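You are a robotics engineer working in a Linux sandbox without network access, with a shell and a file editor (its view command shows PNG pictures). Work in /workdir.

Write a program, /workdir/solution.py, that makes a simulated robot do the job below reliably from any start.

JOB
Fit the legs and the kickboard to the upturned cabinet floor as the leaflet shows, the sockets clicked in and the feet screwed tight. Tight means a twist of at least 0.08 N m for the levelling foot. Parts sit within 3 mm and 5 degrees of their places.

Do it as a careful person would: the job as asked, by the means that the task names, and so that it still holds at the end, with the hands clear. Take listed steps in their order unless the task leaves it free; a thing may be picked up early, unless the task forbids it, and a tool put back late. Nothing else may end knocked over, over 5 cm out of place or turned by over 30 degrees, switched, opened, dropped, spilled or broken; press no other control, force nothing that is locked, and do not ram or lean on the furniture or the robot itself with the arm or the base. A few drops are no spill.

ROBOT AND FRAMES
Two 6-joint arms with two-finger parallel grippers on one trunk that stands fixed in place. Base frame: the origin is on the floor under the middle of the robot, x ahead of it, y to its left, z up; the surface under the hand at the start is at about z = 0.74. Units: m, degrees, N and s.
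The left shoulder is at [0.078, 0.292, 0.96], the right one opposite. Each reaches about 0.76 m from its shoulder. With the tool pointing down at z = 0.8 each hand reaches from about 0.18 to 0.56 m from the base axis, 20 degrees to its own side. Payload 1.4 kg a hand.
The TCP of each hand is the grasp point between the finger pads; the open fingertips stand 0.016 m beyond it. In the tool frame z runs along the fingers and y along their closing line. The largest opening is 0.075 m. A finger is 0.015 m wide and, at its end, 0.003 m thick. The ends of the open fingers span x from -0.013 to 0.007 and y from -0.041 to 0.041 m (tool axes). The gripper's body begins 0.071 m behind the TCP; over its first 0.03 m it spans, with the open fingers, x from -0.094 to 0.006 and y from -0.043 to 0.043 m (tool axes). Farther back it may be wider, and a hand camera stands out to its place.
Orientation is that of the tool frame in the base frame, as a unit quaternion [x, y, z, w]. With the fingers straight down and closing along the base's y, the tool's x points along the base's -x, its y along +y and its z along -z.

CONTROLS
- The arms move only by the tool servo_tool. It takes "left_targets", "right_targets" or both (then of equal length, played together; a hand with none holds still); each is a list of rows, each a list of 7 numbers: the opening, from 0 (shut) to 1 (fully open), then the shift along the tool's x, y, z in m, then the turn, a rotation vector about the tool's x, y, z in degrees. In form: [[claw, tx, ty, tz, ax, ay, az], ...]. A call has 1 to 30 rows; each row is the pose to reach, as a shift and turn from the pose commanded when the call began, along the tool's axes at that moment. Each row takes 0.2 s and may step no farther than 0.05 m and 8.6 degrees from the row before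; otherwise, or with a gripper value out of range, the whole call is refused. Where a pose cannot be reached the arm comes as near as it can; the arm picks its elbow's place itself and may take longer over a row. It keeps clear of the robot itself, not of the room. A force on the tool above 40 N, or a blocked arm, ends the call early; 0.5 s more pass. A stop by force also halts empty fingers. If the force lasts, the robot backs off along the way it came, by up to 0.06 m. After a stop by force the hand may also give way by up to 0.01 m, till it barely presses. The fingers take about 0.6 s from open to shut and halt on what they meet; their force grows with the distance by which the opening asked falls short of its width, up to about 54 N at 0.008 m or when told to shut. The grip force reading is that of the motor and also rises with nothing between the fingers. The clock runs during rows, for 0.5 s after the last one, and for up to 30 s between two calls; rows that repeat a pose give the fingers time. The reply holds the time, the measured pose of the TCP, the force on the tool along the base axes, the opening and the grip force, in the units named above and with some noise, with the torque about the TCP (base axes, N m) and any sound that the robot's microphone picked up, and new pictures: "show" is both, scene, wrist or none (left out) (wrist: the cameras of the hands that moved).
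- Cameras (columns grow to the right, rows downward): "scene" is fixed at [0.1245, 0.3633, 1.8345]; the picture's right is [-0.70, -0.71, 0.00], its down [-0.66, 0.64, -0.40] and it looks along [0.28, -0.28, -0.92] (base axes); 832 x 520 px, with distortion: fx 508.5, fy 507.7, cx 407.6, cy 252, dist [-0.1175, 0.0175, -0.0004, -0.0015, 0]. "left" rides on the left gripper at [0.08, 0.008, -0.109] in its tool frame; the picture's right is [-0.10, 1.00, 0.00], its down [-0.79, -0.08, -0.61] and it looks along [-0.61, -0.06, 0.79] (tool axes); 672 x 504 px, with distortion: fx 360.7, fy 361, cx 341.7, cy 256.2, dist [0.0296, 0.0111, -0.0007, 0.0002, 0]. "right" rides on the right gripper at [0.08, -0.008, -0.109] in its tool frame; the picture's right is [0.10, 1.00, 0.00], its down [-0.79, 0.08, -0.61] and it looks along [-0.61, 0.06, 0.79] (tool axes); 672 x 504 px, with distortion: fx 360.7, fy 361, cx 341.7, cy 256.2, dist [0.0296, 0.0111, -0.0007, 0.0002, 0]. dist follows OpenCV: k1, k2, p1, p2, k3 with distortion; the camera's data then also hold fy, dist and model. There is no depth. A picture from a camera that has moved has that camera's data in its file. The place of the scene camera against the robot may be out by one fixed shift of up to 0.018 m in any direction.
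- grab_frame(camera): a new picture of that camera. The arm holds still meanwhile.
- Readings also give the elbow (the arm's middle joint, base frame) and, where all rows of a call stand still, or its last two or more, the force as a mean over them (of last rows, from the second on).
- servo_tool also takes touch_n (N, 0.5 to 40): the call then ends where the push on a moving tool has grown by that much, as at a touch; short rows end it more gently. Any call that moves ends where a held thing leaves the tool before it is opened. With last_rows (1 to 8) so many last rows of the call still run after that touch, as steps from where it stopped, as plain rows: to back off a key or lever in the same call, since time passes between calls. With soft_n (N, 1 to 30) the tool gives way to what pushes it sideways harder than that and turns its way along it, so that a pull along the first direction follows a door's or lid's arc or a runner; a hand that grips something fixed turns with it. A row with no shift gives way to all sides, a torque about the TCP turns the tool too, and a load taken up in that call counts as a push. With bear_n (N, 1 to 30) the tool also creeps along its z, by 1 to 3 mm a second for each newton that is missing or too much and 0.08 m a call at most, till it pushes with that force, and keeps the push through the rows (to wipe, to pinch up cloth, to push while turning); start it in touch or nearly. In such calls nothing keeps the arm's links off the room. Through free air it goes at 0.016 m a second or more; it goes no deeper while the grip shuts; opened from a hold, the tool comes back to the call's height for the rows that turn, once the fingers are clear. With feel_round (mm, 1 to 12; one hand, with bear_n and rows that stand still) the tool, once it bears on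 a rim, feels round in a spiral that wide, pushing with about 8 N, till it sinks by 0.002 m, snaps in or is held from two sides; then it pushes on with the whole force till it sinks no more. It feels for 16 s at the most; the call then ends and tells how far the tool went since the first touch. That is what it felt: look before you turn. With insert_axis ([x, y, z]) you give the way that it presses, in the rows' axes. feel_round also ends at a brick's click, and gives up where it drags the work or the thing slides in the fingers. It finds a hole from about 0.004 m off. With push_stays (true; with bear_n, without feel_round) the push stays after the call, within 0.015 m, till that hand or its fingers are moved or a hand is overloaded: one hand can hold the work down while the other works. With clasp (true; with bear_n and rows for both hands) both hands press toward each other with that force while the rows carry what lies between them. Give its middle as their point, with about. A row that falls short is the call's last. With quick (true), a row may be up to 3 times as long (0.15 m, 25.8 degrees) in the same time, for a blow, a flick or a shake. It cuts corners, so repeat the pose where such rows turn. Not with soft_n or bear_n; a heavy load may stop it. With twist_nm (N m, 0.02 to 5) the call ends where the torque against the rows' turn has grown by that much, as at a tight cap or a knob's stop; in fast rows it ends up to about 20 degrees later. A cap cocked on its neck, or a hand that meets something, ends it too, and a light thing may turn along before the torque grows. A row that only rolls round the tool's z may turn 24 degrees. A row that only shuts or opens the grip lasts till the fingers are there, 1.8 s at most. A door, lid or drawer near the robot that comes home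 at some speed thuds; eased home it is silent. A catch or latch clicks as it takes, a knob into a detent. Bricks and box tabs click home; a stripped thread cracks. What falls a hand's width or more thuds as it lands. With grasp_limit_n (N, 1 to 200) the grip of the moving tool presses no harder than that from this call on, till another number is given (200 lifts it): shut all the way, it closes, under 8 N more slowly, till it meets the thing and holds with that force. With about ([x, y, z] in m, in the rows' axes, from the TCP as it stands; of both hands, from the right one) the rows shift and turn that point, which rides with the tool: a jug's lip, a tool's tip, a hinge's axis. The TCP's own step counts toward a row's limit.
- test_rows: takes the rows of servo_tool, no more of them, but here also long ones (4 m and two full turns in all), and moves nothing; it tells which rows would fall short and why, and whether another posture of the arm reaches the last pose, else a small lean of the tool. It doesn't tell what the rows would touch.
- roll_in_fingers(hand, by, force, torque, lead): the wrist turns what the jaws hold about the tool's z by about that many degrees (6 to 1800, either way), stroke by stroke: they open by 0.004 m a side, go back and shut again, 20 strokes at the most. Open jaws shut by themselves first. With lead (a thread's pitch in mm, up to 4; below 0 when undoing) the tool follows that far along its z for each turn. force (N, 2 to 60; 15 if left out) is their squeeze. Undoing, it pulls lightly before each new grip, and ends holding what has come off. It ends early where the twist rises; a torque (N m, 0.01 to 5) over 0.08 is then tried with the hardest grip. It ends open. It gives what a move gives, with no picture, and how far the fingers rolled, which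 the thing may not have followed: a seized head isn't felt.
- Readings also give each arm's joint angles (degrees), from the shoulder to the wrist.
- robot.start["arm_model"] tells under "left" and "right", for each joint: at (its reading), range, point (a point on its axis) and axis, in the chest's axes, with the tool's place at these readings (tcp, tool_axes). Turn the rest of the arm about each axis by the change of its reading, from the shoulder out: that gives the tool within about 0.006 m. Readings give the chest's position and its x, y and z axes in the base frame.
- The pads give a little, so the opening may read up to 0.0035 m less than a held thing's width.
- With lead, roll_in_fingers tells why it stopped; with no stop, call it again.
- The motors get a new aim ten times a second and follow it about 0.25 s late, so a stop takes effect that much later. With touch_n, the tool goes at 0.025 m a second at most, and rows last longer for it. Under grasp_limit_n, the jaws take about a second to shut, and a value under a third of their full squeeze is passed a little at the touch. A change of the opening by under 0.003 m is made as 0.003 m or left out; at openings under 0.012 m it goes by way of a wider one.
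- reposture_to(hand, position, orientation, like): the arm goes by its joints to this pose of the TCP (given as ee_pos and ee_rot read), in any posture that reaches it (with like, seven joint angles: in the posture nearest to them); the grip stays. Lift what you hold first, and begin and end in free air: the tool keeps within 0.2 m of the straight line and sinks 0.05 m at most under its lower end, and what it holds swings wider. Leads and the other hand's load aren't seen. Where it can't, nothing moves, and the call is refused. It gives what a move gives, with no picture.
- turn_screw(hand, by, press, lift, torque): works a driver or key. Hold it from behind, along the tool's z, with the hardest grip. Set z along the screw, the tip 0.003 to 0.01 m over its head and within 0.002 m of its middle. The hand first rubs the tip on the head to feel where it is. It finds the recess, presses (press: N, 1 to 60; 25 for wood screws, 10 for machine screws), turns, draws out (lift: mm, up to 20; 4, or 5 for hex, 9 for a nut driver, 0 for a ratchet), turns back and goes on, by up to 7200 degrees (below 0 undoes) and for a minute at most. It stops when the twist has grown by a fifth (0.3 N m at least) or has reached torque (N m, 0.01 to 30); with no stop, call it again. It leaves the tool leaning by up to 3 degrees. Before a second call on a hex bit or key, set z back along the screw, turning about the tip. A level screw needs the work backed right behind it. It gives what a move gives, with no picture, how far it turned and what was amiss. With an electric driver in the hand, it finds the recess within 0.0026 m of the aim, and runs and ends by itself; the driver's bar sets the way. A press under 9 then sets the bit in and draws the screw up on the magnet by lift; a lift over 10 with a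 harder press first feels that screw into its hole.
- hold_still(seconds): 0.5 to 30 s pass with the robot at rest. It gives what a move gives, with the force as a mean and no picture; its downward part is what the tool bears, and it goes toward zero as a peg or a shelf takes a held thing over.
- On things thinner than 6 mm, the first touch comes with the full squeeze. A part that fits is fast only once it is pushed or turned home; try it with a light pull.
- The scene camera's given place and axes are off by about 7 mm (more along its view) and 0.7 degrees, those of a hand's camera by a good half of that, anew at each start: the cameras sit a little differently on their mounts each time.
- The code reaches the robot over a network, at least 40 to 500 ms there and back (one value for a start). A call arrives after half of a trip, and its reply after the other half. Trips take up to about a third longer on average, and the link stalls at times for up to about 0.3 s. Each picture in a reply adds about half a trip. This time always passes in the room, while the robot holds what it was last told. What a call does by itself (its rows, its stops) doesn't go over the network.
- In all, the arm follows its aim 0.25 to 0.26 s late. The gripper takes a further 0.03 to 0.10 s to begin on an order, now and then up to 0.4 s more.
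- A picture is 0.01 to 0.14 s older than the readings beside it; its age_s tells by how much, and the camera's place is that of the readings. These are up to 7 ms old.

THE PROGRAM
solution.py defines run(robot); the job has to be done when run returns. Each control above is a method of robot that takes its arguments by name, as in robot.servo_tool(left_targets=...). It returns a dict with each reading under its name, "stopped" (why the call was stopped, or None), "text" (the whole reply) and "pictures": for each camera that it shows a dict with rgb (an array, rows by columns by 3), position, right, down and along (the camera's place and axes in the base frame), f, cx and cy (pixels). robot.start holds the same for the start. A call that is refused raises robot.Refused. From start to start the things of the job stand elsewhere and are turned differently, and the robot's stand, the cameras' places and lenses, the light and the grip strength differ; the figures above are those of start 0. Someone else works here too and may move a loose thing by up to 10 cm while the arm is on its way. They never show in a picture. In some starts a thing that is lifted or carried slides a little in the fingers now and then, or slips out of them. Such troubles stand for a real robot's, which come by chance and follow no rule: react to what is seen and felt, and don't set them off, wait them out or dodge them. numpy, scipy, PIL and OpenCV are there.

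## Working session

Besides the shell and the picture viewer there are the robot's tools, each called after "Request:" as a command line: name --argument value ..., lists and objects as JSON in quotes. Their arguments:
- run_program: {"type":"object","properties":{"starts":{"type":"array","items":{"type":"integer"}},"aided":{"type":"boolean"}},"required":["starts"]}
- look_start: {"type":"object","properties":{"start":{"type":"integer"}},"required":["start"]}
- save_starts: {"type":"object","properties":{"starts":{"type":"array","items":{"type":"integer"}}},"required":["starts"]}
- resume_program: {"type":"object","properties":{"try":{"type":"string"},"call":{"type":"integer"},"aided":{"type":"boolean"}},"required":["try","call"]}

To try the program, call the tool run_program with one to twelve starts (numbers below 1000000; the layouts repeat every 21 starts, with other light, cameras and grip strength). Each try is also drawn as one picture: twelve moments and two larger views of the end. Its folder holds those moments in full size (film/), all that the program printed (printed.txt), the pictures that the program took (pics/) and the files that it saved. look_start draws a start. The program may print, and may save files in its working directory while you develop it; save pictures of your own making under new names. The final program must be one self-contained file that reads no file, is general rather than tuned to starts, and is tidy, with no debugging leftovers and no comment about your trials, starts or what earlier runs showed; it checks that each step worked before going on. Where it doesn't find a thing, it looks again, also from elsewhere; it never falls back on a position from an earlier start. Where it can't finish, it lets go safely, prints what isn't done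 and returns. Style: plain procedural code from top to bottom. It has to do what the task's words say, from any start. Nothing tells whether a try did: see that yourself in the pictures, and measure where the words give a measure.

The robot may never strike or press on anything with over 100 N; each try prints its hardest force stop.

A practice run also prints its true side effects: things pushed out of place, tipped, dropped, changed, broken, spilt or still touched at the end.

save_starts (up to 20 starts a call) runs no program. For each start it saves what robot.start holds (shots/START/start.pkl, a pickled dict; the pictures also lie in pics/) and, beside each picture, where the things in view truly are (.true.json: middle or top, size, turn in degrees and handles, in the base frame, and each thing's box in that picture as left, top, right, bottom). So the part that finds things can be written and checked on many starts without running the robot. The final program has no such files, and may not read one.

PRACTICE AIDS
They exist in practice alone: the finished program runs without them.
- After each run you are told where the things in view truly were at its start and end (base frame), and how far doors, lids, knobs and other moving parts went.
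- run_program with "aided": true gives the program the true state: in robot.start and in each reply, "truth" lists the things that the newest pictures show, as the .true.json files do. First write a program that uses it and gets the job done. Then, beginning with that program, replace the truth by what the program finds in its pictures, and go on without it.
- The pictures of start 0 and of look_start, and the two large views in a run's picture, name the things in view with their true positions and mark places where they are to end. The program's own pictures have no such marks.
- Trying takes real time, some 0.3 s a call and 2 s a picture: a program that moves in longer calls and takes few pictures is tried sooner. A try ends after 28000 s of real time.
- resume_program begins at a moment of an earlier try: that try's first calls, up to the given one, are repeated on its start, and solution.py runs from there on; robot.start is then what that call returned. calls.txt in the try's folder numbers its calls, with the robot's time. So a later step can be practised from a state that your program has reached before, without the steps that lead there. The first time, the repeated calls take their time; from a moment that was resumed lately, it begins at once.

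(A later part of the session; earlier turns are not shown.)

```bash
cd /workdir; cat src/p80_board.py; awk '/PLAN board/{p=1} p' runs/049_start105/out.txt | grep -v "confirm\|resync\| part \[" | cut -c1-210 | head -90
```

```text
# ---------------------------------------------------------------- the kickboard

RAILS = np.array([(-0.115, -0.01, 0.022), (0.115, -0.01, 0.022)])


def doubt_of(view, groups, points):
    """The variance with which a view would measure groups of things at two points.

    Distances from the camera come out less true, so it shouldn't look along the points' line.
    """
    doubt = (0.003 * (view["pose"][:3, 3] - points.mean(0)) @ unit(points[1] - points[0])) ** 2
    for group in groups:
        others = drawn(*sum(groups, []), WORLD["floor"]) + sum(
            (other for other in groups if other is not group), [])
        edges, normals, _ = visible_edges(view, group, others, 14, 8.0)
        rows = edge_rows(view, edges, normals, points.mean(0))
        spreads = np.linalg.inv(rows.T @ rows + np.diag(spread(20, 5) ** -2))
        for point in points - points.mean(0):
            carry = np.c_[np.eye(3), np.cross(point, np.eye(3))]
            doubt += np.trace(carry @ spreads @ carry.T)
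    return doubt


def best_lookout(hand, scenes, points):
    """A clear posture from which the camera best measures each scene, a list of groups."""
    postures = lookouts(hand, points.mean(0), (0.2, 0.45), 9000)
    postures = postures[room(hand, postures) > 0.035][:140]
    doubts = [sum(doubt_of(view_from(hand, q), groups, points) for groups in scenes)
              for q in postures]
    if not doubts:
        raise RuntimeError("the %s camera has no place to look from" % hand)
    dbg("lookout", len(doubts), np.sqrt(np.sort(doubts)[:3] / len(points) / len(scenes)) / MM, (view_from(hand, postures[np.argmin(doubts)])["pose"][:3, 3] - points.mean(0)) / MM)  #D
    return postures[np.argmin(doubts)]


def floor_group():
    return floor_things(WORLD["floor"]["pose"]) + things_of("socket")


def sight_board(view, pose, with_floor):
    """The board's pose as a view has it; with the floor in view too, it is set against that."""
    board = {"kind": "board", "pose": pose}
    fits = []
    for sag in (0, 4, -4, 8, -8):
        fits.append(measure(view, dict(board, pose=pose @ frame(rot_y(sag * DEG))), spread(10, 4)))
        if fits[-1]["share"] > 0.68:
            break
    fit = better(*fits)
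    if fit["share"] < 0.5:
        raise RuntimeError("the board isn't where it should be")
    if not with_floor:
        return fit["pose"]
    floor = floor_near(view, 2, [dict(board, pose=fit["pose"])])
    return WORLD["floor"]["pose"] @ inverse(floor) @ fit["pose"]


def watch_board(hand, with_floor=True):
    """Measure the held board with the other hand's camera."""
    if not holds(hand, "board"):
        raise RuntimeError("the board has left the fingers")
    pose = sight_board(hand_view(other_hand(hand)), part_now(hand), with_floor)
    ARMS[hand]["held"]["grip"] = inverse(tool_now(hand)) @ pose


def show_board(hand, pose, end, groups):
    """Carry the board to a pose, and set the other hand's camera to watch it go down from there."""
    park(other_hand(hand))
    travel(hand, joints_for(hand, tool_for(hand, pose)), 0.4)
    scenes = [[[{"kind": "board", "pose": at}]] + groups for at in (part_now(hand), end)]
    travel(other_hand(hand), best_lookout(other_hand(hand), scenes, apply(end, RAILS)), rest=2)
    watch_board(hand, bool(groups))


def rail_misses(pose, target):
    """How far each of the board's rails is from its place, in the floor's axes."""
    return apply(inverse(WORLD["floor"]["pose"]) @ pose, RAILS) - apply(target, RAILS)


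def slide_on(hand, target):
    """Lean the board on the clips' heads and let its rails down over them. Tells if both went."""
    for _ in range(6):
        waiting = WORLD["floor"]["pose"] @ shifted(target, (0, 0.005, FITS["board"][1]))
        run_in(hand, joints_for(hand, tool_for(hand, waiting)))
        watch_board(hand)
        miss = rail_misses(part_now(hand), target)
        dbg("waiting", (miss / MM).round(1).tolist())  #D
        if abs(miss[:, 0].mean()) < 0.002 and np.ptp(miss[:, 1:], axis=0).max() < 0.004:
            break
    for height, push in ((0.028, 0), (0.022, 0), (0.016, 0), (0.011, 0), (0.005, 0), (-0.001, 2)):
        floor = WORLD["floor"]["pose"]
        lower(hand, floor @ target, height, push, -1.5 * floor[:3, 1] * (height > 0.01), 0.001)
        watch_board(hand)
        miss = rail_misses(part_now(hand), target)
        dbg("sliding", height / MM, (miss / MM).round(1).tolist())  #D
        if miss[:, 2].max() > max(height + 0.007, 0.016):
            return False
    return miss[:, 2].max() < 0.004 and np.abs(miss[:, 1]).max() < 0.0055


def fit_board(hand):
    """Slide the held board down on the clips, and see that it stays."""
    board, target = ARMS[hand]["held"]["thing"], best_target(hand, 0)
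    poses = WORLD["floor"]["pose"] @ shifted(target, box([0], (0.02, 0.014, 0.008), [0.045]))
    elbows = joints_for(hand, tool_for(hand, poses))[:, 2]
    show_board(hand, poses[np.minimum(elbows, 36 * DEG).argmax()],
               WORLD["floor"]["pose"] @ target, [floor_group()])
    for _ in range(5):
        if slide_on(hand, target):
            break
        lower(hand, WORLD["floor"]["pose"] @ target, FITS["board"][1] + 0.006, 0)
        watch_board(hand)
    else:
        raise RuntimeError("the board doesn't go down on the clips")
    let_go(hand)
    board["pose"] = sight_board(hand_view(other_hand(hand)), board["pose"], True)
    dbg("board", (rail_misses(board["pose"], target) / MM).round(1).tolist())  #D
    if seated_pose("board", 0, inverse(WORLD["floor"]["pose"]) @ board["pose"]) is None:
        raise RuntimeError("the board hasn't stayed in its place")
    board["seat"] = 0


697 1824s PLAN board [514.  29. 802.] tilt 0 left seat 0 slant 15 pad [  0.   0. 103.] [ 30.  70.  25.  78.  76. -59.]
699 1831s lookout 140 [0.63 0.74 0.79] [-195.05  -50.42  131.85]
701 1839s fit m board 0.88 301 d [ 1.  -1.3  0.6  0.1 -0.3  0.1] sd [0.1 0.1 0.1 0.1 0.1 0.1] at [515.5  28.  745.3] -90.0 0.7
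707 1851s poised 28 l tcp [505.1  35.7 883.1] err [ 1.4  0.   1.  -0.2 -0.1 -0.1] lag [ 0.6  1.3  1.2 -1.3  1.1  0.8] F [0.4 1.1 2. ] T [0.01, 0.11, -0.07] o 65.5 0
708 1853s at grasp l tcp [506.2  31.6 857.1] err [ 1.1 -0.4  2.7 -0.1 -0.4  0. ] lag [ 0.5  1.7  1.  -1.1  1.   0.7] F [0.8 0.6 2.3] T [-0.02, 0.11, -0.07] o 65.5 0.1
709 1856s shut l tcp [502.7  31.5 857.1] lag [ 0.2  0.7  0.4 -1.3  0.8 -0.1] F [ 4.2 -1.4  4.4] T [-0.33, 0.14, -0.07] o 15.8 53.9
710 1858s lifted l tcp [499.7  33.6 894.1] err [-3.1  2.  -3.1  0.5  0.7 -0. ] lag [ 0.2  0.4 -2.7  0.2  0.7 -0.3] F [-10.5   6.8  -6.9] T [-0.07, -0.04, 0.0] o 15.8 53.2
712 1862s lookout 140 [1.59 1.64 1.69] [-153.75 -316.64  151.67]
716 1874s ! grab_frame {'taken': ''}
716 1874s fit m board 0.81 125 d [ 2.4  4.6 -1.9  0.3  0.3 -0.1] sd [0.4 0.6 0.3 0.1 0.3 0.1] at [441.2  43.6 795.8] -93.4 0.5
716 1874s fit floor holes 0.93 326 d [-0.8  0.3 -1.   0.   0.   0.1] sd [0.1 0.2 0.2 0.  0.1 0. ] at [375.6 160.6 755. ] -92.9 0.0
720 1879s ! grab_frame {'taken': ''}
720 1879s fit m board 0.95 125 d [ 0.   0.3  0.4  0.1 -0.2  0.2] sd [0.3 0.7 0.3 0.1 0.2 0.1] at [421.9  44.2 788.1] -92.8 0.4
720 1879s fit floor holes 0.92 323 d [ 0.  -0.2 -0.7  0.  -0.  -0. ] sd [0.1 0.2 0.2 0.  0.1 0. ] at [375.6 160.4 755.3] -92.9 0.0
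720 1879s waiting [[-1.2, 5.2, 33.1], [-1.2, 5.9, 32.5]]
721 1882s lower 28 0 err 0.3 -0.4 25.4 0.2 0.1 0.1 lag 0.7 0 0.8 1 -2.4 1.3 F 3 -0 -2 T 0.12 -0.14 -0.02
722 1882s ! grab_frame {'taken': ''}
722 1882s fit m board 0.87 118 d [ 0.4  1.1 -0.7  0.2  0.1  0.3] sd [0.3 0.7 0.4 0.1 0.2 0.1] at [416.8  43.9 780.7] -92.5 0.4
722 1882s fit floor holes 0.89 294 d [ 0.2 -0.  -0.5  0.  -0.1 -0. ] sd [0.1 0.2 0.2 0.1 0.1 0. ] at [375.8 160.4 755.5] -93.0 0.1
722 1882s sliding 28 [[-0.7, -0.3, 26.0], [-0.7, 1.4, 24.7]]
723 1885s lower 22 0 err 1.3 0.8 20.6 0.1 -0 0.4 lag 0.7 -2.6 0.6 1 -2.4 -0.2 F 10 -5 -1 T 0.29 -0.05 0.14
724 1885s ! grab_frame {'taken': ''}
724 1885s fit m board 0.79 112 d [-0.8 -0.8 -1.4  0.  -0.  -0.2] sd [0.4 0.7 0.4 0.1 0.2 0.1] at [416.8  43.1 775.2] -92.8 0.1
724 1885s fit floor holes 0.91 300 d [ 0.1  0.3 -0.8  0.1 -0.1 -0. ] sd [0.1 0.2 0.2 0.1 0.1 0. ] at [375.9 160.7 755.2] -93.0 0.2
724 1885s sliding 22 [[0.2, 0.2, 20.1], [0.2, 1.0, 20.0]]
725 1889s lower 16 0 err 1.1 -0.3 19 0 -0.3 -0.1 lag 0.5 0.7 1 0.4 -2 0 F 5 -1 4 T 0.18 0.06 0.06
726 1889s ! grab_frame {'taken': ''}
726 1889s fit m board 0.76 103 d [ 0.5  1.1 -0.   0.1 -0.3  0.3] sd [0.4 0.8 0.4 0.1 0.2 0.1] at [417.9  44.2 775. ] -92.8 0.6
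726 1889s fit floor holes 0.90 297 d [-0.   0.1 -0.8  0.1 -0.2  0. ] sd [0.2 0.2 0.2 0.1 0.1 0. ] at [375.9 160.8 755.2] -93.0 0.2
726 1889s sliding 16 [[-0.7, 1.1, 19.9], [-0.7, 1.9, 19.6]]
727 1893s lower 11 0 err 1 0.9 19.4 0.1 -0.3 0.2 lag 0.6 1.1 1.6 -0.5 -2.5 -0.1 F 5 -1 6 T 0.34 0.06 0.05
728 1893s ! grab_frame {'taken': ''}
728 1893s fit m board 0.81 109 d [ 0.7 -1.4 -0.2 -0.  -0.3 -0.3] sd [0.3 0.6 0.4 0.1 0.2 0.1] at [418.   43.  775.1] -93.1 0.6
728 1893s fit floor holes 0.90 300 d [ 0.  -0.  -0.8  0.1 -0.2 -0. ] sd [0.2 0.2 0.2 0.1 0.1 0. ] at [375.9 160.8 755.2] -93.0 0.2
728 1893s sliding 11 [[0.3, 1.8, 19.9], [0.3, 1.4, 19.9]]
729 1897s lower 38 0 err 2.6 -0.2 34.3 0 -0.3 0 lag 0.4 -2.8 -2.3 1.8 -1.1 -0.1 F -1 2 -8 T 0.01 -0.17 0.09
730 1897s ! grab_frame {'taken': ''}
730 1897s fit m board 0.85 112 d [-1.9 -0.5 -2.6  0.1  0.4 -0.3] sd [0.3 0.7 0.3 0.1 0.3 0.1] at [417.   42.8 787.7] -93.3 0.2
730 1897s fit floor holes 0.88 295 d [-0.2 -0.2 -0.8  0.1 -0.2  0. ] sd [0.1 0.2 0.2 0.1 0.1 0. ] at [375.8 160.6 755.2] -93.0 0.2
734 1902s ! grab_frame {'taken': ''}
734 1902s fit m board 0.83 132 d [ 1.1 -0.2  0.5  0.1 -0.8  0.1] sd [0.3 0.6 0.3 0.1 0.2 0.1] at [421.1  43.2 788.1] -92.8 0.6
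734 1902s fit floor holes 0.90 319 d [-0.  -0.2 -0.7  0.1 -0.1  0. ] sd [0.1 0.2 0.2 0.1 0.1 0. ] at [375.7 160.4 755.3] -93.0 0.1
734 1902s waiting [[-0.2, 4.4, 32.8], [-0.2, 5.1, 32.7]]
735 1906s lower 28 0 err 0.4 -0.3 25.8 0.1 -0 -0.1 lag 0.7 0.2 0.5 1.1 -2.4 1.1 F 2 -0 -2 T 0.09 -0.14 -0.02
736 1906s ! grab_frame {'taken': ''}
736 1906s fit m board 0.91 128 d [ 0.2  0.9 -0.7  0.3 -0.   0.2] sd [0.4 0.7 0.4 0.1 0.2 0.1] at [416.8  43.8 781.1] -92.8 0.4
736 1906s fit floor holes 0.90 298 d [ 0.4 -0.  -0.6  0.1 -0.1 -0.1] sd [0.2 0.2 0.2 0.1 0.1 0. ] at [376.1 160.4 755.4] -93.0 0.2
736 1906s sliding 28 [[-0.6, -0.0, 26.5], [-0.6, 0.7, 25.1]]
737 1909s lower 22 0 err 0.8 0.2 20.2 0.2 -0.1 0 lag 0.6 0.3 0.5 1 -2.5 -0 F 5 -1 0 T 0.33 -0.04 0.1
738 1909s ! grab_frame {'taken': ''}
738 1909s fit m board 0.82 114 d [-0.5 -0.4 -0.8 -0.1 -0.1  0.1] sd [0.4 0.7 0.4 0.1 0.3 0.1] at [416.8  42.9 775.5] -92.8 0.2
738 1909s fit floor holes 0.86 286 d [ 0.  -0.  -0.6  0.1 -0.2 -0. ] sd [0.2 0.2 0.2 0.1 0.1 0. ] at [376.2 160.4 755.4] -93.0 0.2
738 1909s sliding 22 [[0.1, -0.1, 20.1], [0.1, 0.7, 20.1]]
739 1912s lower 16 0 err 0.5 -0.2 19.7 -0 -0 0.1 lag 0.6 0.6 1.3 0 -1.8 -0.1 F 3 0 3 T -0.05 0.06 0.09
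740 1912s ! grab_frame {'taken': ''}
740 1912s fit m board 0.77 106 d [ 0.7 -0.2 -0.2  0.1 -0.3 -0.3] sd [0.3 0.6 0.4 0.1 0.2 0.1] at [417.7  42.7 775.5] -93.2 0.3
740 1912s fit floor holes 0.87 291 d [ 0.1  0.  -0.6  0.1 -0.2 -0. ] sd [0.2 0.2 0.2 0.1 0.1 0. ] at [376.3 160.4 755.4] -93.0 0.2
740 1912s sliding 16 [[0.3, 1.5, 20.2], [0.3, 0.8, 20.1]]
741 1916s lower 11 0 err 1.4 0.1 19.6 0.1 -0.3 0 lag 0.6 0.9 2 -0.7 -2 1.4 F 5 -1 6 T 0.3 0.06 -0.11
742 1916s ! grab_frame {'taken': ''}
742 1916s fit m board 0.83 116 d [ 0.7  0.  -0.6  0.1 -0.3  0.1] sd [0.3 0.7 0.3 0.1 0.2 0.1] at [418.7  43.3 775. ] -92.9 0.6
742 1916s fit floor holes 0.89 293 d [ 0.   0.  -0.6  0.1 -0.2  0. ] sd [0.1 0.2 0.2 0.1 0.1 0. ] at [376.3 160.4 755.4] -93.0 0.2
742 1916s sliding 11 [[-0.2, 1.7, 19.8], [-0.2, 2.1, 19.4]]
743 1920s lower 38 0 err 2.4 0.1 34.3 0.1 -0.3 0 lag 0.4 -2.8 -2.2 1.7 -1.1 -0.6 F -1 1 -8 T -0.01 -0.11 0.13
744 1920s ! grab_frame {'taken': ''}
744 1920s fit m board 0.87 123 d [-1.8  0.  -2.2  0.2  0.4 -0.2] sd [0.3 0.7 0.3 0.1 0.3 0.1] at [417.2  43.2 788.1] -93.2 0.3
744 1920s fit floor holes 0.90 300 d [-0.2  0.  -0.6  0.1 -0.2  0. ] sd [0.1 0.2 0.2 0.1 0.1 0. ] at [376.1 160.5 755.4] -93.0 0.2
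747 1925s ! grab_frame {'taken': ''}
747 1925s fit m board 0.86 118 d [ 0.9 -0.6  0.5  0.1 -0.6 -0.1] sd [0.4 0.8 0.4 0.1 0.3 0.1] at [419.2  44.1 783.8] -93.0 0.4
747 1925s fit floor holes 0.91 302 d [ 0.1 -0.  -0.6  0.1 -0.2 -0. ] sd [0.1 0.2 0.2 0.1 0.1 0. ] at [376.1 160.4 755.4] -93.0 0.2
747 1925s waiting [[-1.0, 2.8, 29.0], [-1.0, 2.7, 28.1]]
748 1927s lower 28 0 err 1.3 -1.5 22.9 0.3 -0.1 -0 lag 0.5 -3.1 0.3 1.6 -1 1.2 F 10 -4 -4 T 0.01 -0.08 -0.1
749 1927s ! grab_frame {'taken': ''}
749 1927s fit m board 0.82 117 d [-0.8  0.5 -2.   0.2 -0.2  0.2] sd [0.4 0.8 0.4 0.1 0.3 0.2] at [417.   42.2 776.9] -92.9 0.6
749 1927s fit floor holes 0.89 294 d [ 0.  -0.2 -0.6  0.1 -0.2 -0. ] sd [0.1 0.2 0.2 0.1 0.1 0. ] at [376.2 160.3 755.4] -93.0 0.2
749 1927s sliding 28 [[0.9, 0.2, 22.4], [0.9, 0.8, 20.8]]
750 1930s lower 22 0 err 0.3 -1.1 20 0.1 -0 0.2 lag -0.2 -2.7 0.3 1.3 -2.4 -0.3 F 9 -5 -2 T 0.07 -0.08 0.08
751 1930s ! grab_frame {'taken': ''}
751 1930s fit m board 0.81 117 d [ 0.1  0.2 -0.4  0.2 -0.1  0. ] sd [0.3 0.7 0.4 0.1 0.2 0.1] at [416.9  42.1 775.6] -92.8 0.4
751 1930s fit floor holes 0.89 292 d [-0.   0.  -0.6  0.1 -0.2 -0. ] sd [0.1 0.2 0.2 0.1 0.1 0. ] at [376.2 160.3 755.4] -93.0 0.2
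751 1930s sliding 22 [[1.0, 0.1, 20.8], [1.0, 0.9, 19.9]]
752 1933s lower 16 0 err 0.8 -1.3 18.9 0.1 -0.1 -0.2 lag -0.2 0.2 1.2 0.2 -2.4 -0 F 4 -2 2 T 0.31 0.02 0.01
753 1933s ! grab_frame {'taken': ''}
753 1933s fit m board 0.82 116 d [ 0.8  0.1  0.1 -0.  -0.1 -0. ] sd [0.3 0.7 0.3 0.1 0.2 0.1] at [418.1  41.8 775. ] -93.2 0.2
753 1933s fit floor holes 0.89 293 d [ 0.1 -0.1 -0.6  0.1 -0.2 -0. ] sd [0.1 0.2 0.2 0.1 0.1 0. ] at [376.3 160.2 755.4] -93.0 0.2
753 1933s sliding 16 [[0.9, 1.9, 19.6], [0.9, 1.2, 19.8]]
754 1937s lower 11 0 err 1.5 -0.7 19.2 -0.1 -0.3 0 lag 0.1 0.8 1.5 -0.4 -1.8 1.3 F 5 -3 6 T 0.43 0.09 -0.1
755 1937s ! grab_frame {'taken': ''}
755 1937s fit m board 0.77 109 d [ 0.7  0.1  0.   0.3 -0.5 -0. ] sd [0.4 0.7 0.4 0.1 0.2 0.1] at [418.8  42.3 775.2] -93.0 0.8
755 1937s fit floor holes 0.84 274 d [-0.1  0.2 -0.3  0.1 -0.2  0. ] sd [0.1 0.2 0.2 0.1 0.1 0. ] at [376.2 160.4 755.7] -93.0 0.2
```

```bash
cd /workdir; awk '/PLAN board/{p=1} p' runs/049_start105/out.txt | grep  "sliding\|waiting\|TROUBLE\|PLAN\|lookout\|WORLD\| board \[" | cut -c1-150 | sed -n 14,80p;  grep -n "seated\? clip\|seated? clip" runs/049_start105/out.txt | cut -c1-120; cat src/p70_fitting.py
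```

```text
747 1925s waiting [[-1.0, 2.8, 29.0], [-1.0, 2.7, 28.1]]
749 1927s sliding 28 [[0.9, 0.2, 22.4], [0.9, 0.8, 20.8]]
751 1930s sliding 22 [[1.0, 0.1, 20.8], [1.0, 0.9, 19.9]]
753 1933s sliding 16 [[0.9, 1.9, 19.6], [0.9, 1.2, 19.8]]
755 1937s sliding 11 [[0.7, 2.2, 19.7], [0.7, 2.0, 19.4]]
760 1946s waiting [[-0.2, 6.1, 35.1], [-0.2, 6.9, 35.1]]
762 1950s sliding 28 [[1.1, 0.7, 23.1], [1.1, 0.5, 23.2]]
764 1952s sliding 22 [[0.9, 0.6, 20.1], [0.9, 0.7, 20.2]]
766 1956s sliding 16 [[1.0, 0.9, 20.3], [1.0, 0.7, 20.2]]
768 1960s sliding 11 [[0.6, 2.0, 19.6], [0.6, 2.1, 19.5]]
773 1968s waiting [[-2.1, 5.6, 32.5], [-2.1, 5.9, 31.8]]
776 1973s waiting [[1.7, 5.3, 32.6], [1.6, 4.8, 33.5]]
778 1977s sliding 28 [[-0.3, 0.3, 25.3], [-0.3, 0.8, 23.7]]
780 1980s sliding 22 [[0.6, 0.4, 20.6], [0.6, 0.4, 21.1]]
782 1983s sliding 16 [[0.8, 0.9, 19.5], [0.8, 1.3, 20.1]]
784 1987s sliding 11 [[1.2, 1.2, 17.4], [1.2, 3.0, 18.6]]
786 1991s TROUBLE the board doesn't go down on the clips
793 2014s lookout 140 [1.22 1.26 1.26] [  11.65 -326.33  284.43]
849 2149s confirm board [411.  48. 811.] 0.33 0.13
849 2149s confirm board [411.  48. 828.] 2.8 0.1
849 2149s confirm board [412.  38. 837.] 2.93 0.14
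849 2149s confirm board [411.  40. 841.] 2.25 0.14
849 2149s confirm board [410.  38. 851.] 3.47 0.13
849 2149s confirm board [513. 297. 797.] 0.13 0.89
849 2149s WORLD floor[319, 48, 748] block[447, -282, 760] board[513, 297, 797] stand[514, 29, 755] leaflet[750, -210, 872]
849 2149s PLAN board [513. 297. 797.] tilt 0 left seat 0 slant 12 pad [  0.   0. 103.] [ 0. 44. 76. 50. 90.  0.]
849 2149s lookout 140 [1.23 1.63 1.64] [-149.29 -192.03  109.79]
861 2186s lookout 140 [1.45 1.57 1.59] [-278.77 -162.05  262.82]
869 2204s waiting [[0.1, 2.8, 30.5], [0.1, 2.7, 32.2]]
871 2207s sliding 28 [[0.0, 0.2, 27.3], [0.0, -0.1, 25.4]]
873 2210s sliding 22 [[-0.1, -0.2, 20.0], [-0.1, -0.4, 19.0]]
875 2213s sliding 16 [[-0.2, -0.3, 17.1], [-0.2, -0.4, 16.3]]
877 2217s sliding 11 [[-1.0, -0.9, 6.8], [-1.0, -0.8, 5.2]]
879 2219s sliding 5 [[0.4, 0.8, 4.5], [0.4, 0.7, 4.0]]
881 2222s sliding -1 [[0.8, -0.4, 0.3], [0.8, -0.9, 0.2]]
885 2228s board [[0.9, -0.7, -0.0], [0.9, -1.1, 0.2]]
885 2228s seated? board [ 0.9 -0.9  0.1 -0.  -0.  -0. ] -0.12
418:326 829s seated? clip [-0.1 -0.8  0.7 -0.5  0.3  0. ] 0.15
449:352 895s seated? clip [0.9 0.1 0.2 0.1 0.9 0. ] 0.36
# ---------------------------------------------------------------- fitting the small parts

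THREAD = 0.012
PITCH = 0.004
# Per part: the heights over home and the pushes by which it goes down, once it has entered.
WAYS_DOWN = {"socket": [(-0.0005, force) for force in (8, 16, 22, 28, 33)],
             "leg": [(0.002, 0), (-0.001, 4)],
             "clip": [(0.055, 0), (0.04, 0), (0.022, 0), (0.005, 0), (-0.001, 4)],
             "foot": [(THREAD + 0.008, 0), (THREAD + 0.002, 0), (THREAD - 0.002, 0)]}


def fitted(kind, seat):
    return next((t for t in things_of(kind) if t.get("seat") == seat), None)


def floor_near(view, seat, others):
    """The floor's pose as a view has it, weighted toward one seat."""
    things = floor_things(WORLD["floor"]["pose"])
    things.insert(0, things.pop(seat + 1))
    things += [t for t in obstacles() if "seat" in t and t["kind"] in ("socket", "leg")]
    others = drawn(WORLD["floor"], *things) + others
    slack = np.r_[0.006, 0.006, 0.002, 0.005, 0.005, 0.02]
    fit = fit_edges([view], things, others, slack, (10, 5, 3, 2))
    if fit["share"] < 0.85:
        fit = better(fit, *(fit_edges([view], things, others, slack, reaches)
                            for reaches in (NARROW, (18, 10, 5, 3, 2))))
    dbg_fit("floor", [view], things, others, fit)  #D
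    if fit["share"] < 0.55 or fit["count"] < 25:
        raise RuntimeError("the cabinet floor isn't where it was")
    move_floor(standing(fit["pose"], FLOOR_TOP) @ frame(place=-SEATS[seat]))
    return fit["pose"] @ frame(place=-SEATS[seat])


def sight_home(view, seat, target):
    """The held part's fitted pose as a view has it; target gives it in the floor's frame."""
    held = ARMS[view["hand"]]["held"]
    held["thing"]["pose"] = view["tool"] @ held["grip"]
    return floor_near(view, seat, [held["thing"]]) @ target


def best_target(hand, seat):
    """The held part's fitted pose in the floor's frame, turned as suits the grip."""
    held = ARMS[hand]["held"]
    kind = held["thing"]["kind"]
    costs = seat_costs(hand, held["thing"], seat, inverse(held["grip"])[None], 1.0)[:, 0]
    if not np.isfinite(costs.min()):
        raise RuntimeError("the %s can't be fitted as it is held" % kind)
    return home_of(kind, seat, turns_of(kind)[costs.argmin()])


def line_up(hand, seat):
    """Measure the held part beside its seat and bring it over that. Returns its target."""
    rim = FITS[ARMS[hand]["held"]["thing"]["kind"]][1]
    show_part(hand, over(WORLD["floor"]["pose"] @ best_target(hand, seat), rim + 0.018))
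    target = best_target(hand, seat)
    waiting = tool_for(hand, over(WORLD["floor"]["pose"] @ target, rim + 0.016))
    if leeway(joints_for(hand, waiting)) > -4 * DEG:
        travel(hand, joints_for(hand, waiting), 0.6)
    return target


def hover(hand, seat, target, home):
    """Bring the held part to just over the rim. Returns its fitted pose and whether it is true.

    The second joint alone lets the part down the last bit, so the part waits on that joint's arc.
    """
    kind = ARMS[hand]["held"]["thing"]["kind"]
    rim = over(home, FITS[kind][1])
    drop = jacobian(hand, joints_for(hand, tool_for(hand, rim)), rim[:3, 3])[:3, 1]
    drop /= -drop[2]
    waiting = tool_for(hand, shifted(rim, -0.005 * drop))
    reply = run_in(hand, joints_for(hand, waiting), show="wrist")
    for trims in range(5):
        view = hand_view(hand, reply)
        if kind == "socket":
            measure_grip(view, False)
        home = sight_home(view, seat, target)
        place = part_now(hand)[:3, 3]
        miss = place - over(home, FITS[kind][1])[:3, 3]
        height, miss = miss[2], miss + miss[2] * drop
        dbg("hover", kind, trims, height / MM, (miss / MM).round(1))  #D
        if height < 0.013 and np.linalg.norm(miss) < FITS[kind][2]:
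            return home, True
        if trims == 4 or not 0.0005 < height < 0.013 or np.linalg.norm(miss) > 0.008:
            return home, False
        reply = trim(hand, place, miss, show="wrist")


def let_down(hand, rim):
    """Lower the held part to just under a rim, by the second joint alone."""
    goal = posture(hand)
    goal[1] -= (height_over(hand, rim) + 0.002) / jacobian(hand, goal, rim[:3, 3])[2, 1]
    for more in (0.2, 0.7, 1.2):
        follow(hand, np.linspace(posture(hand), goal + (0, more * DEG, 0, 0, 0, 0), 5)[1:])
        dbg_part("dropped", hand, rim)  #D
        if height_over(hand, rim) < 0.0005:
            return


def enter(hand, seat, target):
    """Let the held part down on its seat until it sinks in. Returns its fitted pose, if it does."""
    kind = ARMS[hand]["held"]["thing"]["kind"]
    rim, depth = FITS[kind][1], 0.005 if kind == "socket" else 0.008
    home = WORLD["floor"]["pose"] @ target
    for _ in range(4):
        home, true = hover(hand, seat, target, home)
        if not true:
            continue
        let_down(hand, over(home, rim))
        height = min(rim - depth, height_over(hand, home) - 0.001)
        view = hand_view(hand, lower(hand, home, height, 0, show="wrist"))
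        home = sight_home(view, seat, target)
        miss = apply(inverse(over(home, rim)), part_now(hand)[:3, 3])
        dbg_part("landed %d" % _, hand, over(home, rim))  #D
        allowed = (0.01 if miss[2] < -0.007 else 0.003 if miss[2] < -0.4 * depth
                   else 0.0008 * (kind == "socket"))
        if np.hypot(*miss[:2]) < allowed:
            return home
    return None


def push_home(hand, seat, target, home):
    """Take a part that has entered all the way down. Tells whether it got there."""
    kind = ARMS[hand]["held"]["thing"]["kind"]
    WORLD["sounds"] = ""
    for height, force in WAYS_DOWN[kind]:
        lower(hand, home, height, force)
        if kind == "socket" and "snap" in WORLD["sounds"]:
            return True
        if height_over(hand, home) > height + 0.012:
            return False
    for _ in range(3):
        view = hand_view(hand, relax(hand, show="wrist"))
        measure_grip(view, False)
        home = sight_home(view, seat, target)
        miss = step_between(over(home, THREAD * (kind == "foot")), part_now(hand))
        dbg("pushed", kind, mmd(miss))  #D
        square = kind != "clip" or abs(miss[5]) < 2 * DEG
        if square and miss[2] < (0.0012 if kind == "socket" else 0.004):
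            return True
        lower(hand, home, *WAYS_DOWN[kind][-1])
    return False


def seated_pose(kind, seat, pose):
    """A part's pose on its seat, if a measured pose in the floor's frame is about that."""
    keyed = kind in ("socket", "leg")
    home = home_of(kind, seat, yaw_of(pose) - keyed * wrap(yaw_of(pose), np.pi / 2))
    miss, thread = pose[:3, 3] - home[:3, 3], THREAD * (kind == "foot")
    dbg("seated?", kind, mmd(step_between(home, pose)), yaw_of(pose) / DEG)  #D
    proud = {"socket": 0.005 if "snap" in WORLD["sounds"] else 0.0025,
             "foot": THREAD + 0.007}.get(kind, 0.005)
    if np.hypot(*miss[:2]) > 0.005 or tilt_of(pose) > 6 * DEG or miss[2] > proud:
        return None
    if abs(yaw_of(pose)) > {"clip": 4, "board": 1.4}.get(kind, 180) * DEG:
        return None
    return WORLD["floor"]["pose"] @ over(home, np.clip(miss[2], 0, thread))


def on_thread(hand):
    """Whether the hand holds a foot that is in its leg, and would lift the leg with it."""
    starts = apply(WORLD["floor"]["pose"], SEATS + (FITS["foot"][0] + THREAD) * UP)
    return (ARMS[hand]["held"]["thing"]["kind"] == "foot"
            and np.linalg.norm(starts - part_now(hand)[:3, 3], axis=1).min() < 0.009)


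def fit_part(hand, seat):
    """Fit the held part, and see that it stays."""
    thing = ARMS[hand]["held"]["thing"]
    kind = thing["kind"]
    for _ in range(4):
        target = line_up(hand, seat)
        home = enter(hand, seat, target)
        if (home is not None and push_home(hand, seat, target, home)) or on_thread(hand):
            break
        rise = FITS[kind][1] + 0.018 - height_over(hand, WORLD["floor"]["pose"] @ target)
        unhindered(hand, glide(hand, raised(hand, max(rise, 0.005)), 0.2))
    else:
        raise RuntimeError("the %s doesn't go into its place" % kind)
    view = let_go(hand)
    target = over(target, THREAD * (kind == "foot"))
    thing["pose"] = WORLD["floor"]["pose"] @ target
    floor = floor_near(view, seat, [])
    thing["pose"] = floor @ target
    fit = measure(view, thing, spread(3, 3), (10, 5, 3, 2))
    pose = seated_pose(kind, seat, inverse(floor) @ fit["pose"])
    dbg_truth(kind, thing["pose"][:2, 3])  #D
    if fit["share"] < 0.5 or pose is None:
        raise RuntimeError("the %s hasn't stayed in its place" % kind)
    thing.update(seat=seat, pose=pose)


# ---------------------------------------------------------------- screwing the feet in

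KNOB = 0.055


def widest_stroke(hand, top, things):
    """Tool turns for the widest clockwise stroke about a foot, with as little pitch as will do.

    The elbow has to stay bent, even if the hand comes to rest too high.
    """
    bearing = bearing_of(hand, top)
    best, most = [], 0
    for pitch in np.arange(0, 42, 4) * DEG:
        turns = hand_turn(bearing + np.arange(78, -79, -6) * DEG, pitch)
        tools = frame(turns, top) @ frame(place=-PAD)
        costs = strain(hand, tools, WIDEST, things, THREAD, most=0.4)
        elbows = joints_for(hand, over(tools, 2 * THREAD))[:, 2]
        labels, count = ndimage.label((costs < 0.5) & (elbows > STRAIGHT))
        for label in range(1, count + 1):
            worth = (1 - costs[labels == label]).sum() * np.exp(-pitch / (45 * DEG))
            if worth > most:
                best, most = turns[labels == label], worth
    return most, hand, best


def knob_of(foot):
    return apply(foot["pose"], KNOB * UP)


def sight_foot(view, foot):
    """Measure a foot in its leg, which may lean. Returns how far it has yet to go in."""
    slack = np.r_[0.003, 0.003, 0.003, 0.02, 0.02, 0.3]
    fit = measure(view, foot, slack, (14, 6, 3, 2))
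    for start in leanings(foot):
        if fit["share"] < 0.7:
            fit = better(fit, measure(view, start, slack, (22, 11, 5, 3, 2)))
    if fit["share"] < 0.5:
        raise RuntimeError("a foot isn't where it was")
    home = WORLD["floor"]["pose"] @ home_of("foot", foot["seat"])
    height = fit["pose"][2, 3] - home[2, 3]
    pose = over(standing(fit["pose"], home[2, 3]), np.clip(height, 0, THREAD))
    foot["pose"] = pose if tilt_of(fit["pose"]) < 4 * DEG else fit["pose"]
    dbg("foot height", height / MM)  #D
    dbg_truth("foot", home[:2, 3])  #D
    return height


def turn_in(hand, foot, turns, height):
    """Make a stroke with the held foot, bit by bit near the thread's end. Tells if it got stiff."""
    tool, knob = tool_now(hand), knob_of(foot)
    knob -= tool[:3, 1] * (tool[:3, 1] @ (knob - tool[:3, 3]))
    sink = np.minimum(PITCH * np.arange(len(turns)) / 60, max(height, 0))
    tools = over(frame(turns @ turns[0].T, knob) @ shifted(tool, -knob), -sink)[1:]
    for bit in np.array_split(tools, 1 if height > 0.0065 else len(tools) // 3):
        reply = follow(hand, joints_for(hand, bit), twist_nm=0.15)
        dbg_arm("turned", hand, bit[-1])  #D
        if not holds(hand, "foot"):
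            raise RuntimeError("the fingers have slipped off a foot")
        if reply["stopped"] or reply[hand + "_wrist_torque"][2] > 0.26:
            return True
    return False


def resists(hand, knob):
    """Twist the held foot a little further with the hardest grip. Tells whether it stays behind."""
    set_claw(hand, 0.0, 6, grasp_limit_n=200)
    goal = frame(rot_z(-4 * DEG), knob) @ shifted(tool_now(hand), -knob)
    follow(hand, joints_for(hand, goal), rest=3)
    short = step_between(goal, tool_now(hand))[5]
    dbg_arm("twist", hand, goal)  #D
    relax(hand)
    return short > 1.5 * DEG


def leans(view, foot):
    """Whether a foot stands off its socket's axis, as it does when that has been levered up."""
    sight_foot(view, foot)
    place = apply(inverse(floor_near(view, foot["seat"], [foot])), knob_of(foot))
    dbg("lean", (place - SEATS[foot["seat"]])[:2] / MM)  #D
    return np.linalg.norm((place - SEATS[foot["seat"]])[:2]) > 0.0043


def press_on(hand, foot, turn):
    """Press on a foot with the shut fingers, so that its socket clicks in again."""
    tool = frame(turn, knob_of(foot) + 0.009 * UP) @ frame(place=(0.002, 0, -0.016))
    unhindered(hand, glide(hand, over(tool, 0.02)))
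    set_claw(hand, 0.0)
    run_in(hand, joints_for(hand, over(tool, 0.003)))
    WORLD["sounds"] = ""
    for force in (0, 3, 10, 17, 23):
        q = joints_for(hand, over(tool, tool_now(hand)[2, 3] - tool[2, 3] - 0.003))
        reply = follow(hand, q, load=-force * jacobian(hand, q)[2], rest=2)
        dbg_arm("pressed", hand, tool)  #D
        if reply["stopped"] or "snap" in WORLD["sounds"] or reply[hand + "_wrist_force"][2] > 25:
            break
    unhindered(hand, glide(hand, over(tool, 0.02)))


def screw_tight(foot):
    """Turn a foot in by its knob, stroke by stroke, until it is down and tight, and upright."""
    things = obstacles(foot, fitted("leg", foot["seat"]))
    strokes = [widest_stroke(hand, knob_of(foot) - THREAD * UP, things) for hand in HANDS]
    _, hand, turns = max(strokes, key=lambda stroke: stroke[0])
    if len(turns) < 5:
        raise RuntimeError("no hand has room to turn a foot")
    dbg("STROKE", hand, len(turns), np.arccos(-turns[0][2, 2]) / DEG)  #D
    park(other_hand(hand))
    reached = middle = len(turns) // 2
    above = drawn_up(hand, frame(turns[middle], knob_of(foot)) @ frame(place=-PAD), 0.03)
    reply = travel(hand, joints_for(hand, above), claw=1.0, rest=2, show="wrist")
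    sight_foot(hand_view(hand, reply), foot)
    check_aim(hand)
    unhindered(hand, glide(hand, frame(turns[middle], knob_of(foot)) @ frame(place=-PAD)))
    for _ in range(int(1500 / (6 * len(turns) - 12)) + 4):
        tools = frame(turns[reached::-1], knob_of(foot)) @ frame(place=-PAD)
        reply = unhindered(hand, follow(hand, joints_for(hand, tools), rest=2, show="wrist"))
        height = sight_foot(hand_view(hand, reply), foot)
        grasp(hand, "foot", 15)
        stiff = turn_in(hand, foot, turns, height)
        reached = int((turns * tool_now(hand)[:3, :3]).sum((1, 2)).argmax())
        sunk = min(PITCH * reached / 60, max(height, 0))
        foot["pose"] = over(foot["pose"], -sunk)
        tight = height - sunk < (0.005 if stiff else 0.002) and resists(hand, knob_of(foot))
        set_claw(hand, WIDEST)
        if tight:
            break
    else:
        raise RuntimeError("a foot doesn't get tight")
    reply = unhindered(hand, glide(hand, raised(hand, 0.03), rest=2, show="wrist"))
    if leans(hand_view(hand, reply), foot):
        press_on(hand, foot, turns[middle])
    foot.update(tight=True, pose=WORLD["floor"]["pose"] @ home_of("foot", foot["seat"]))
```

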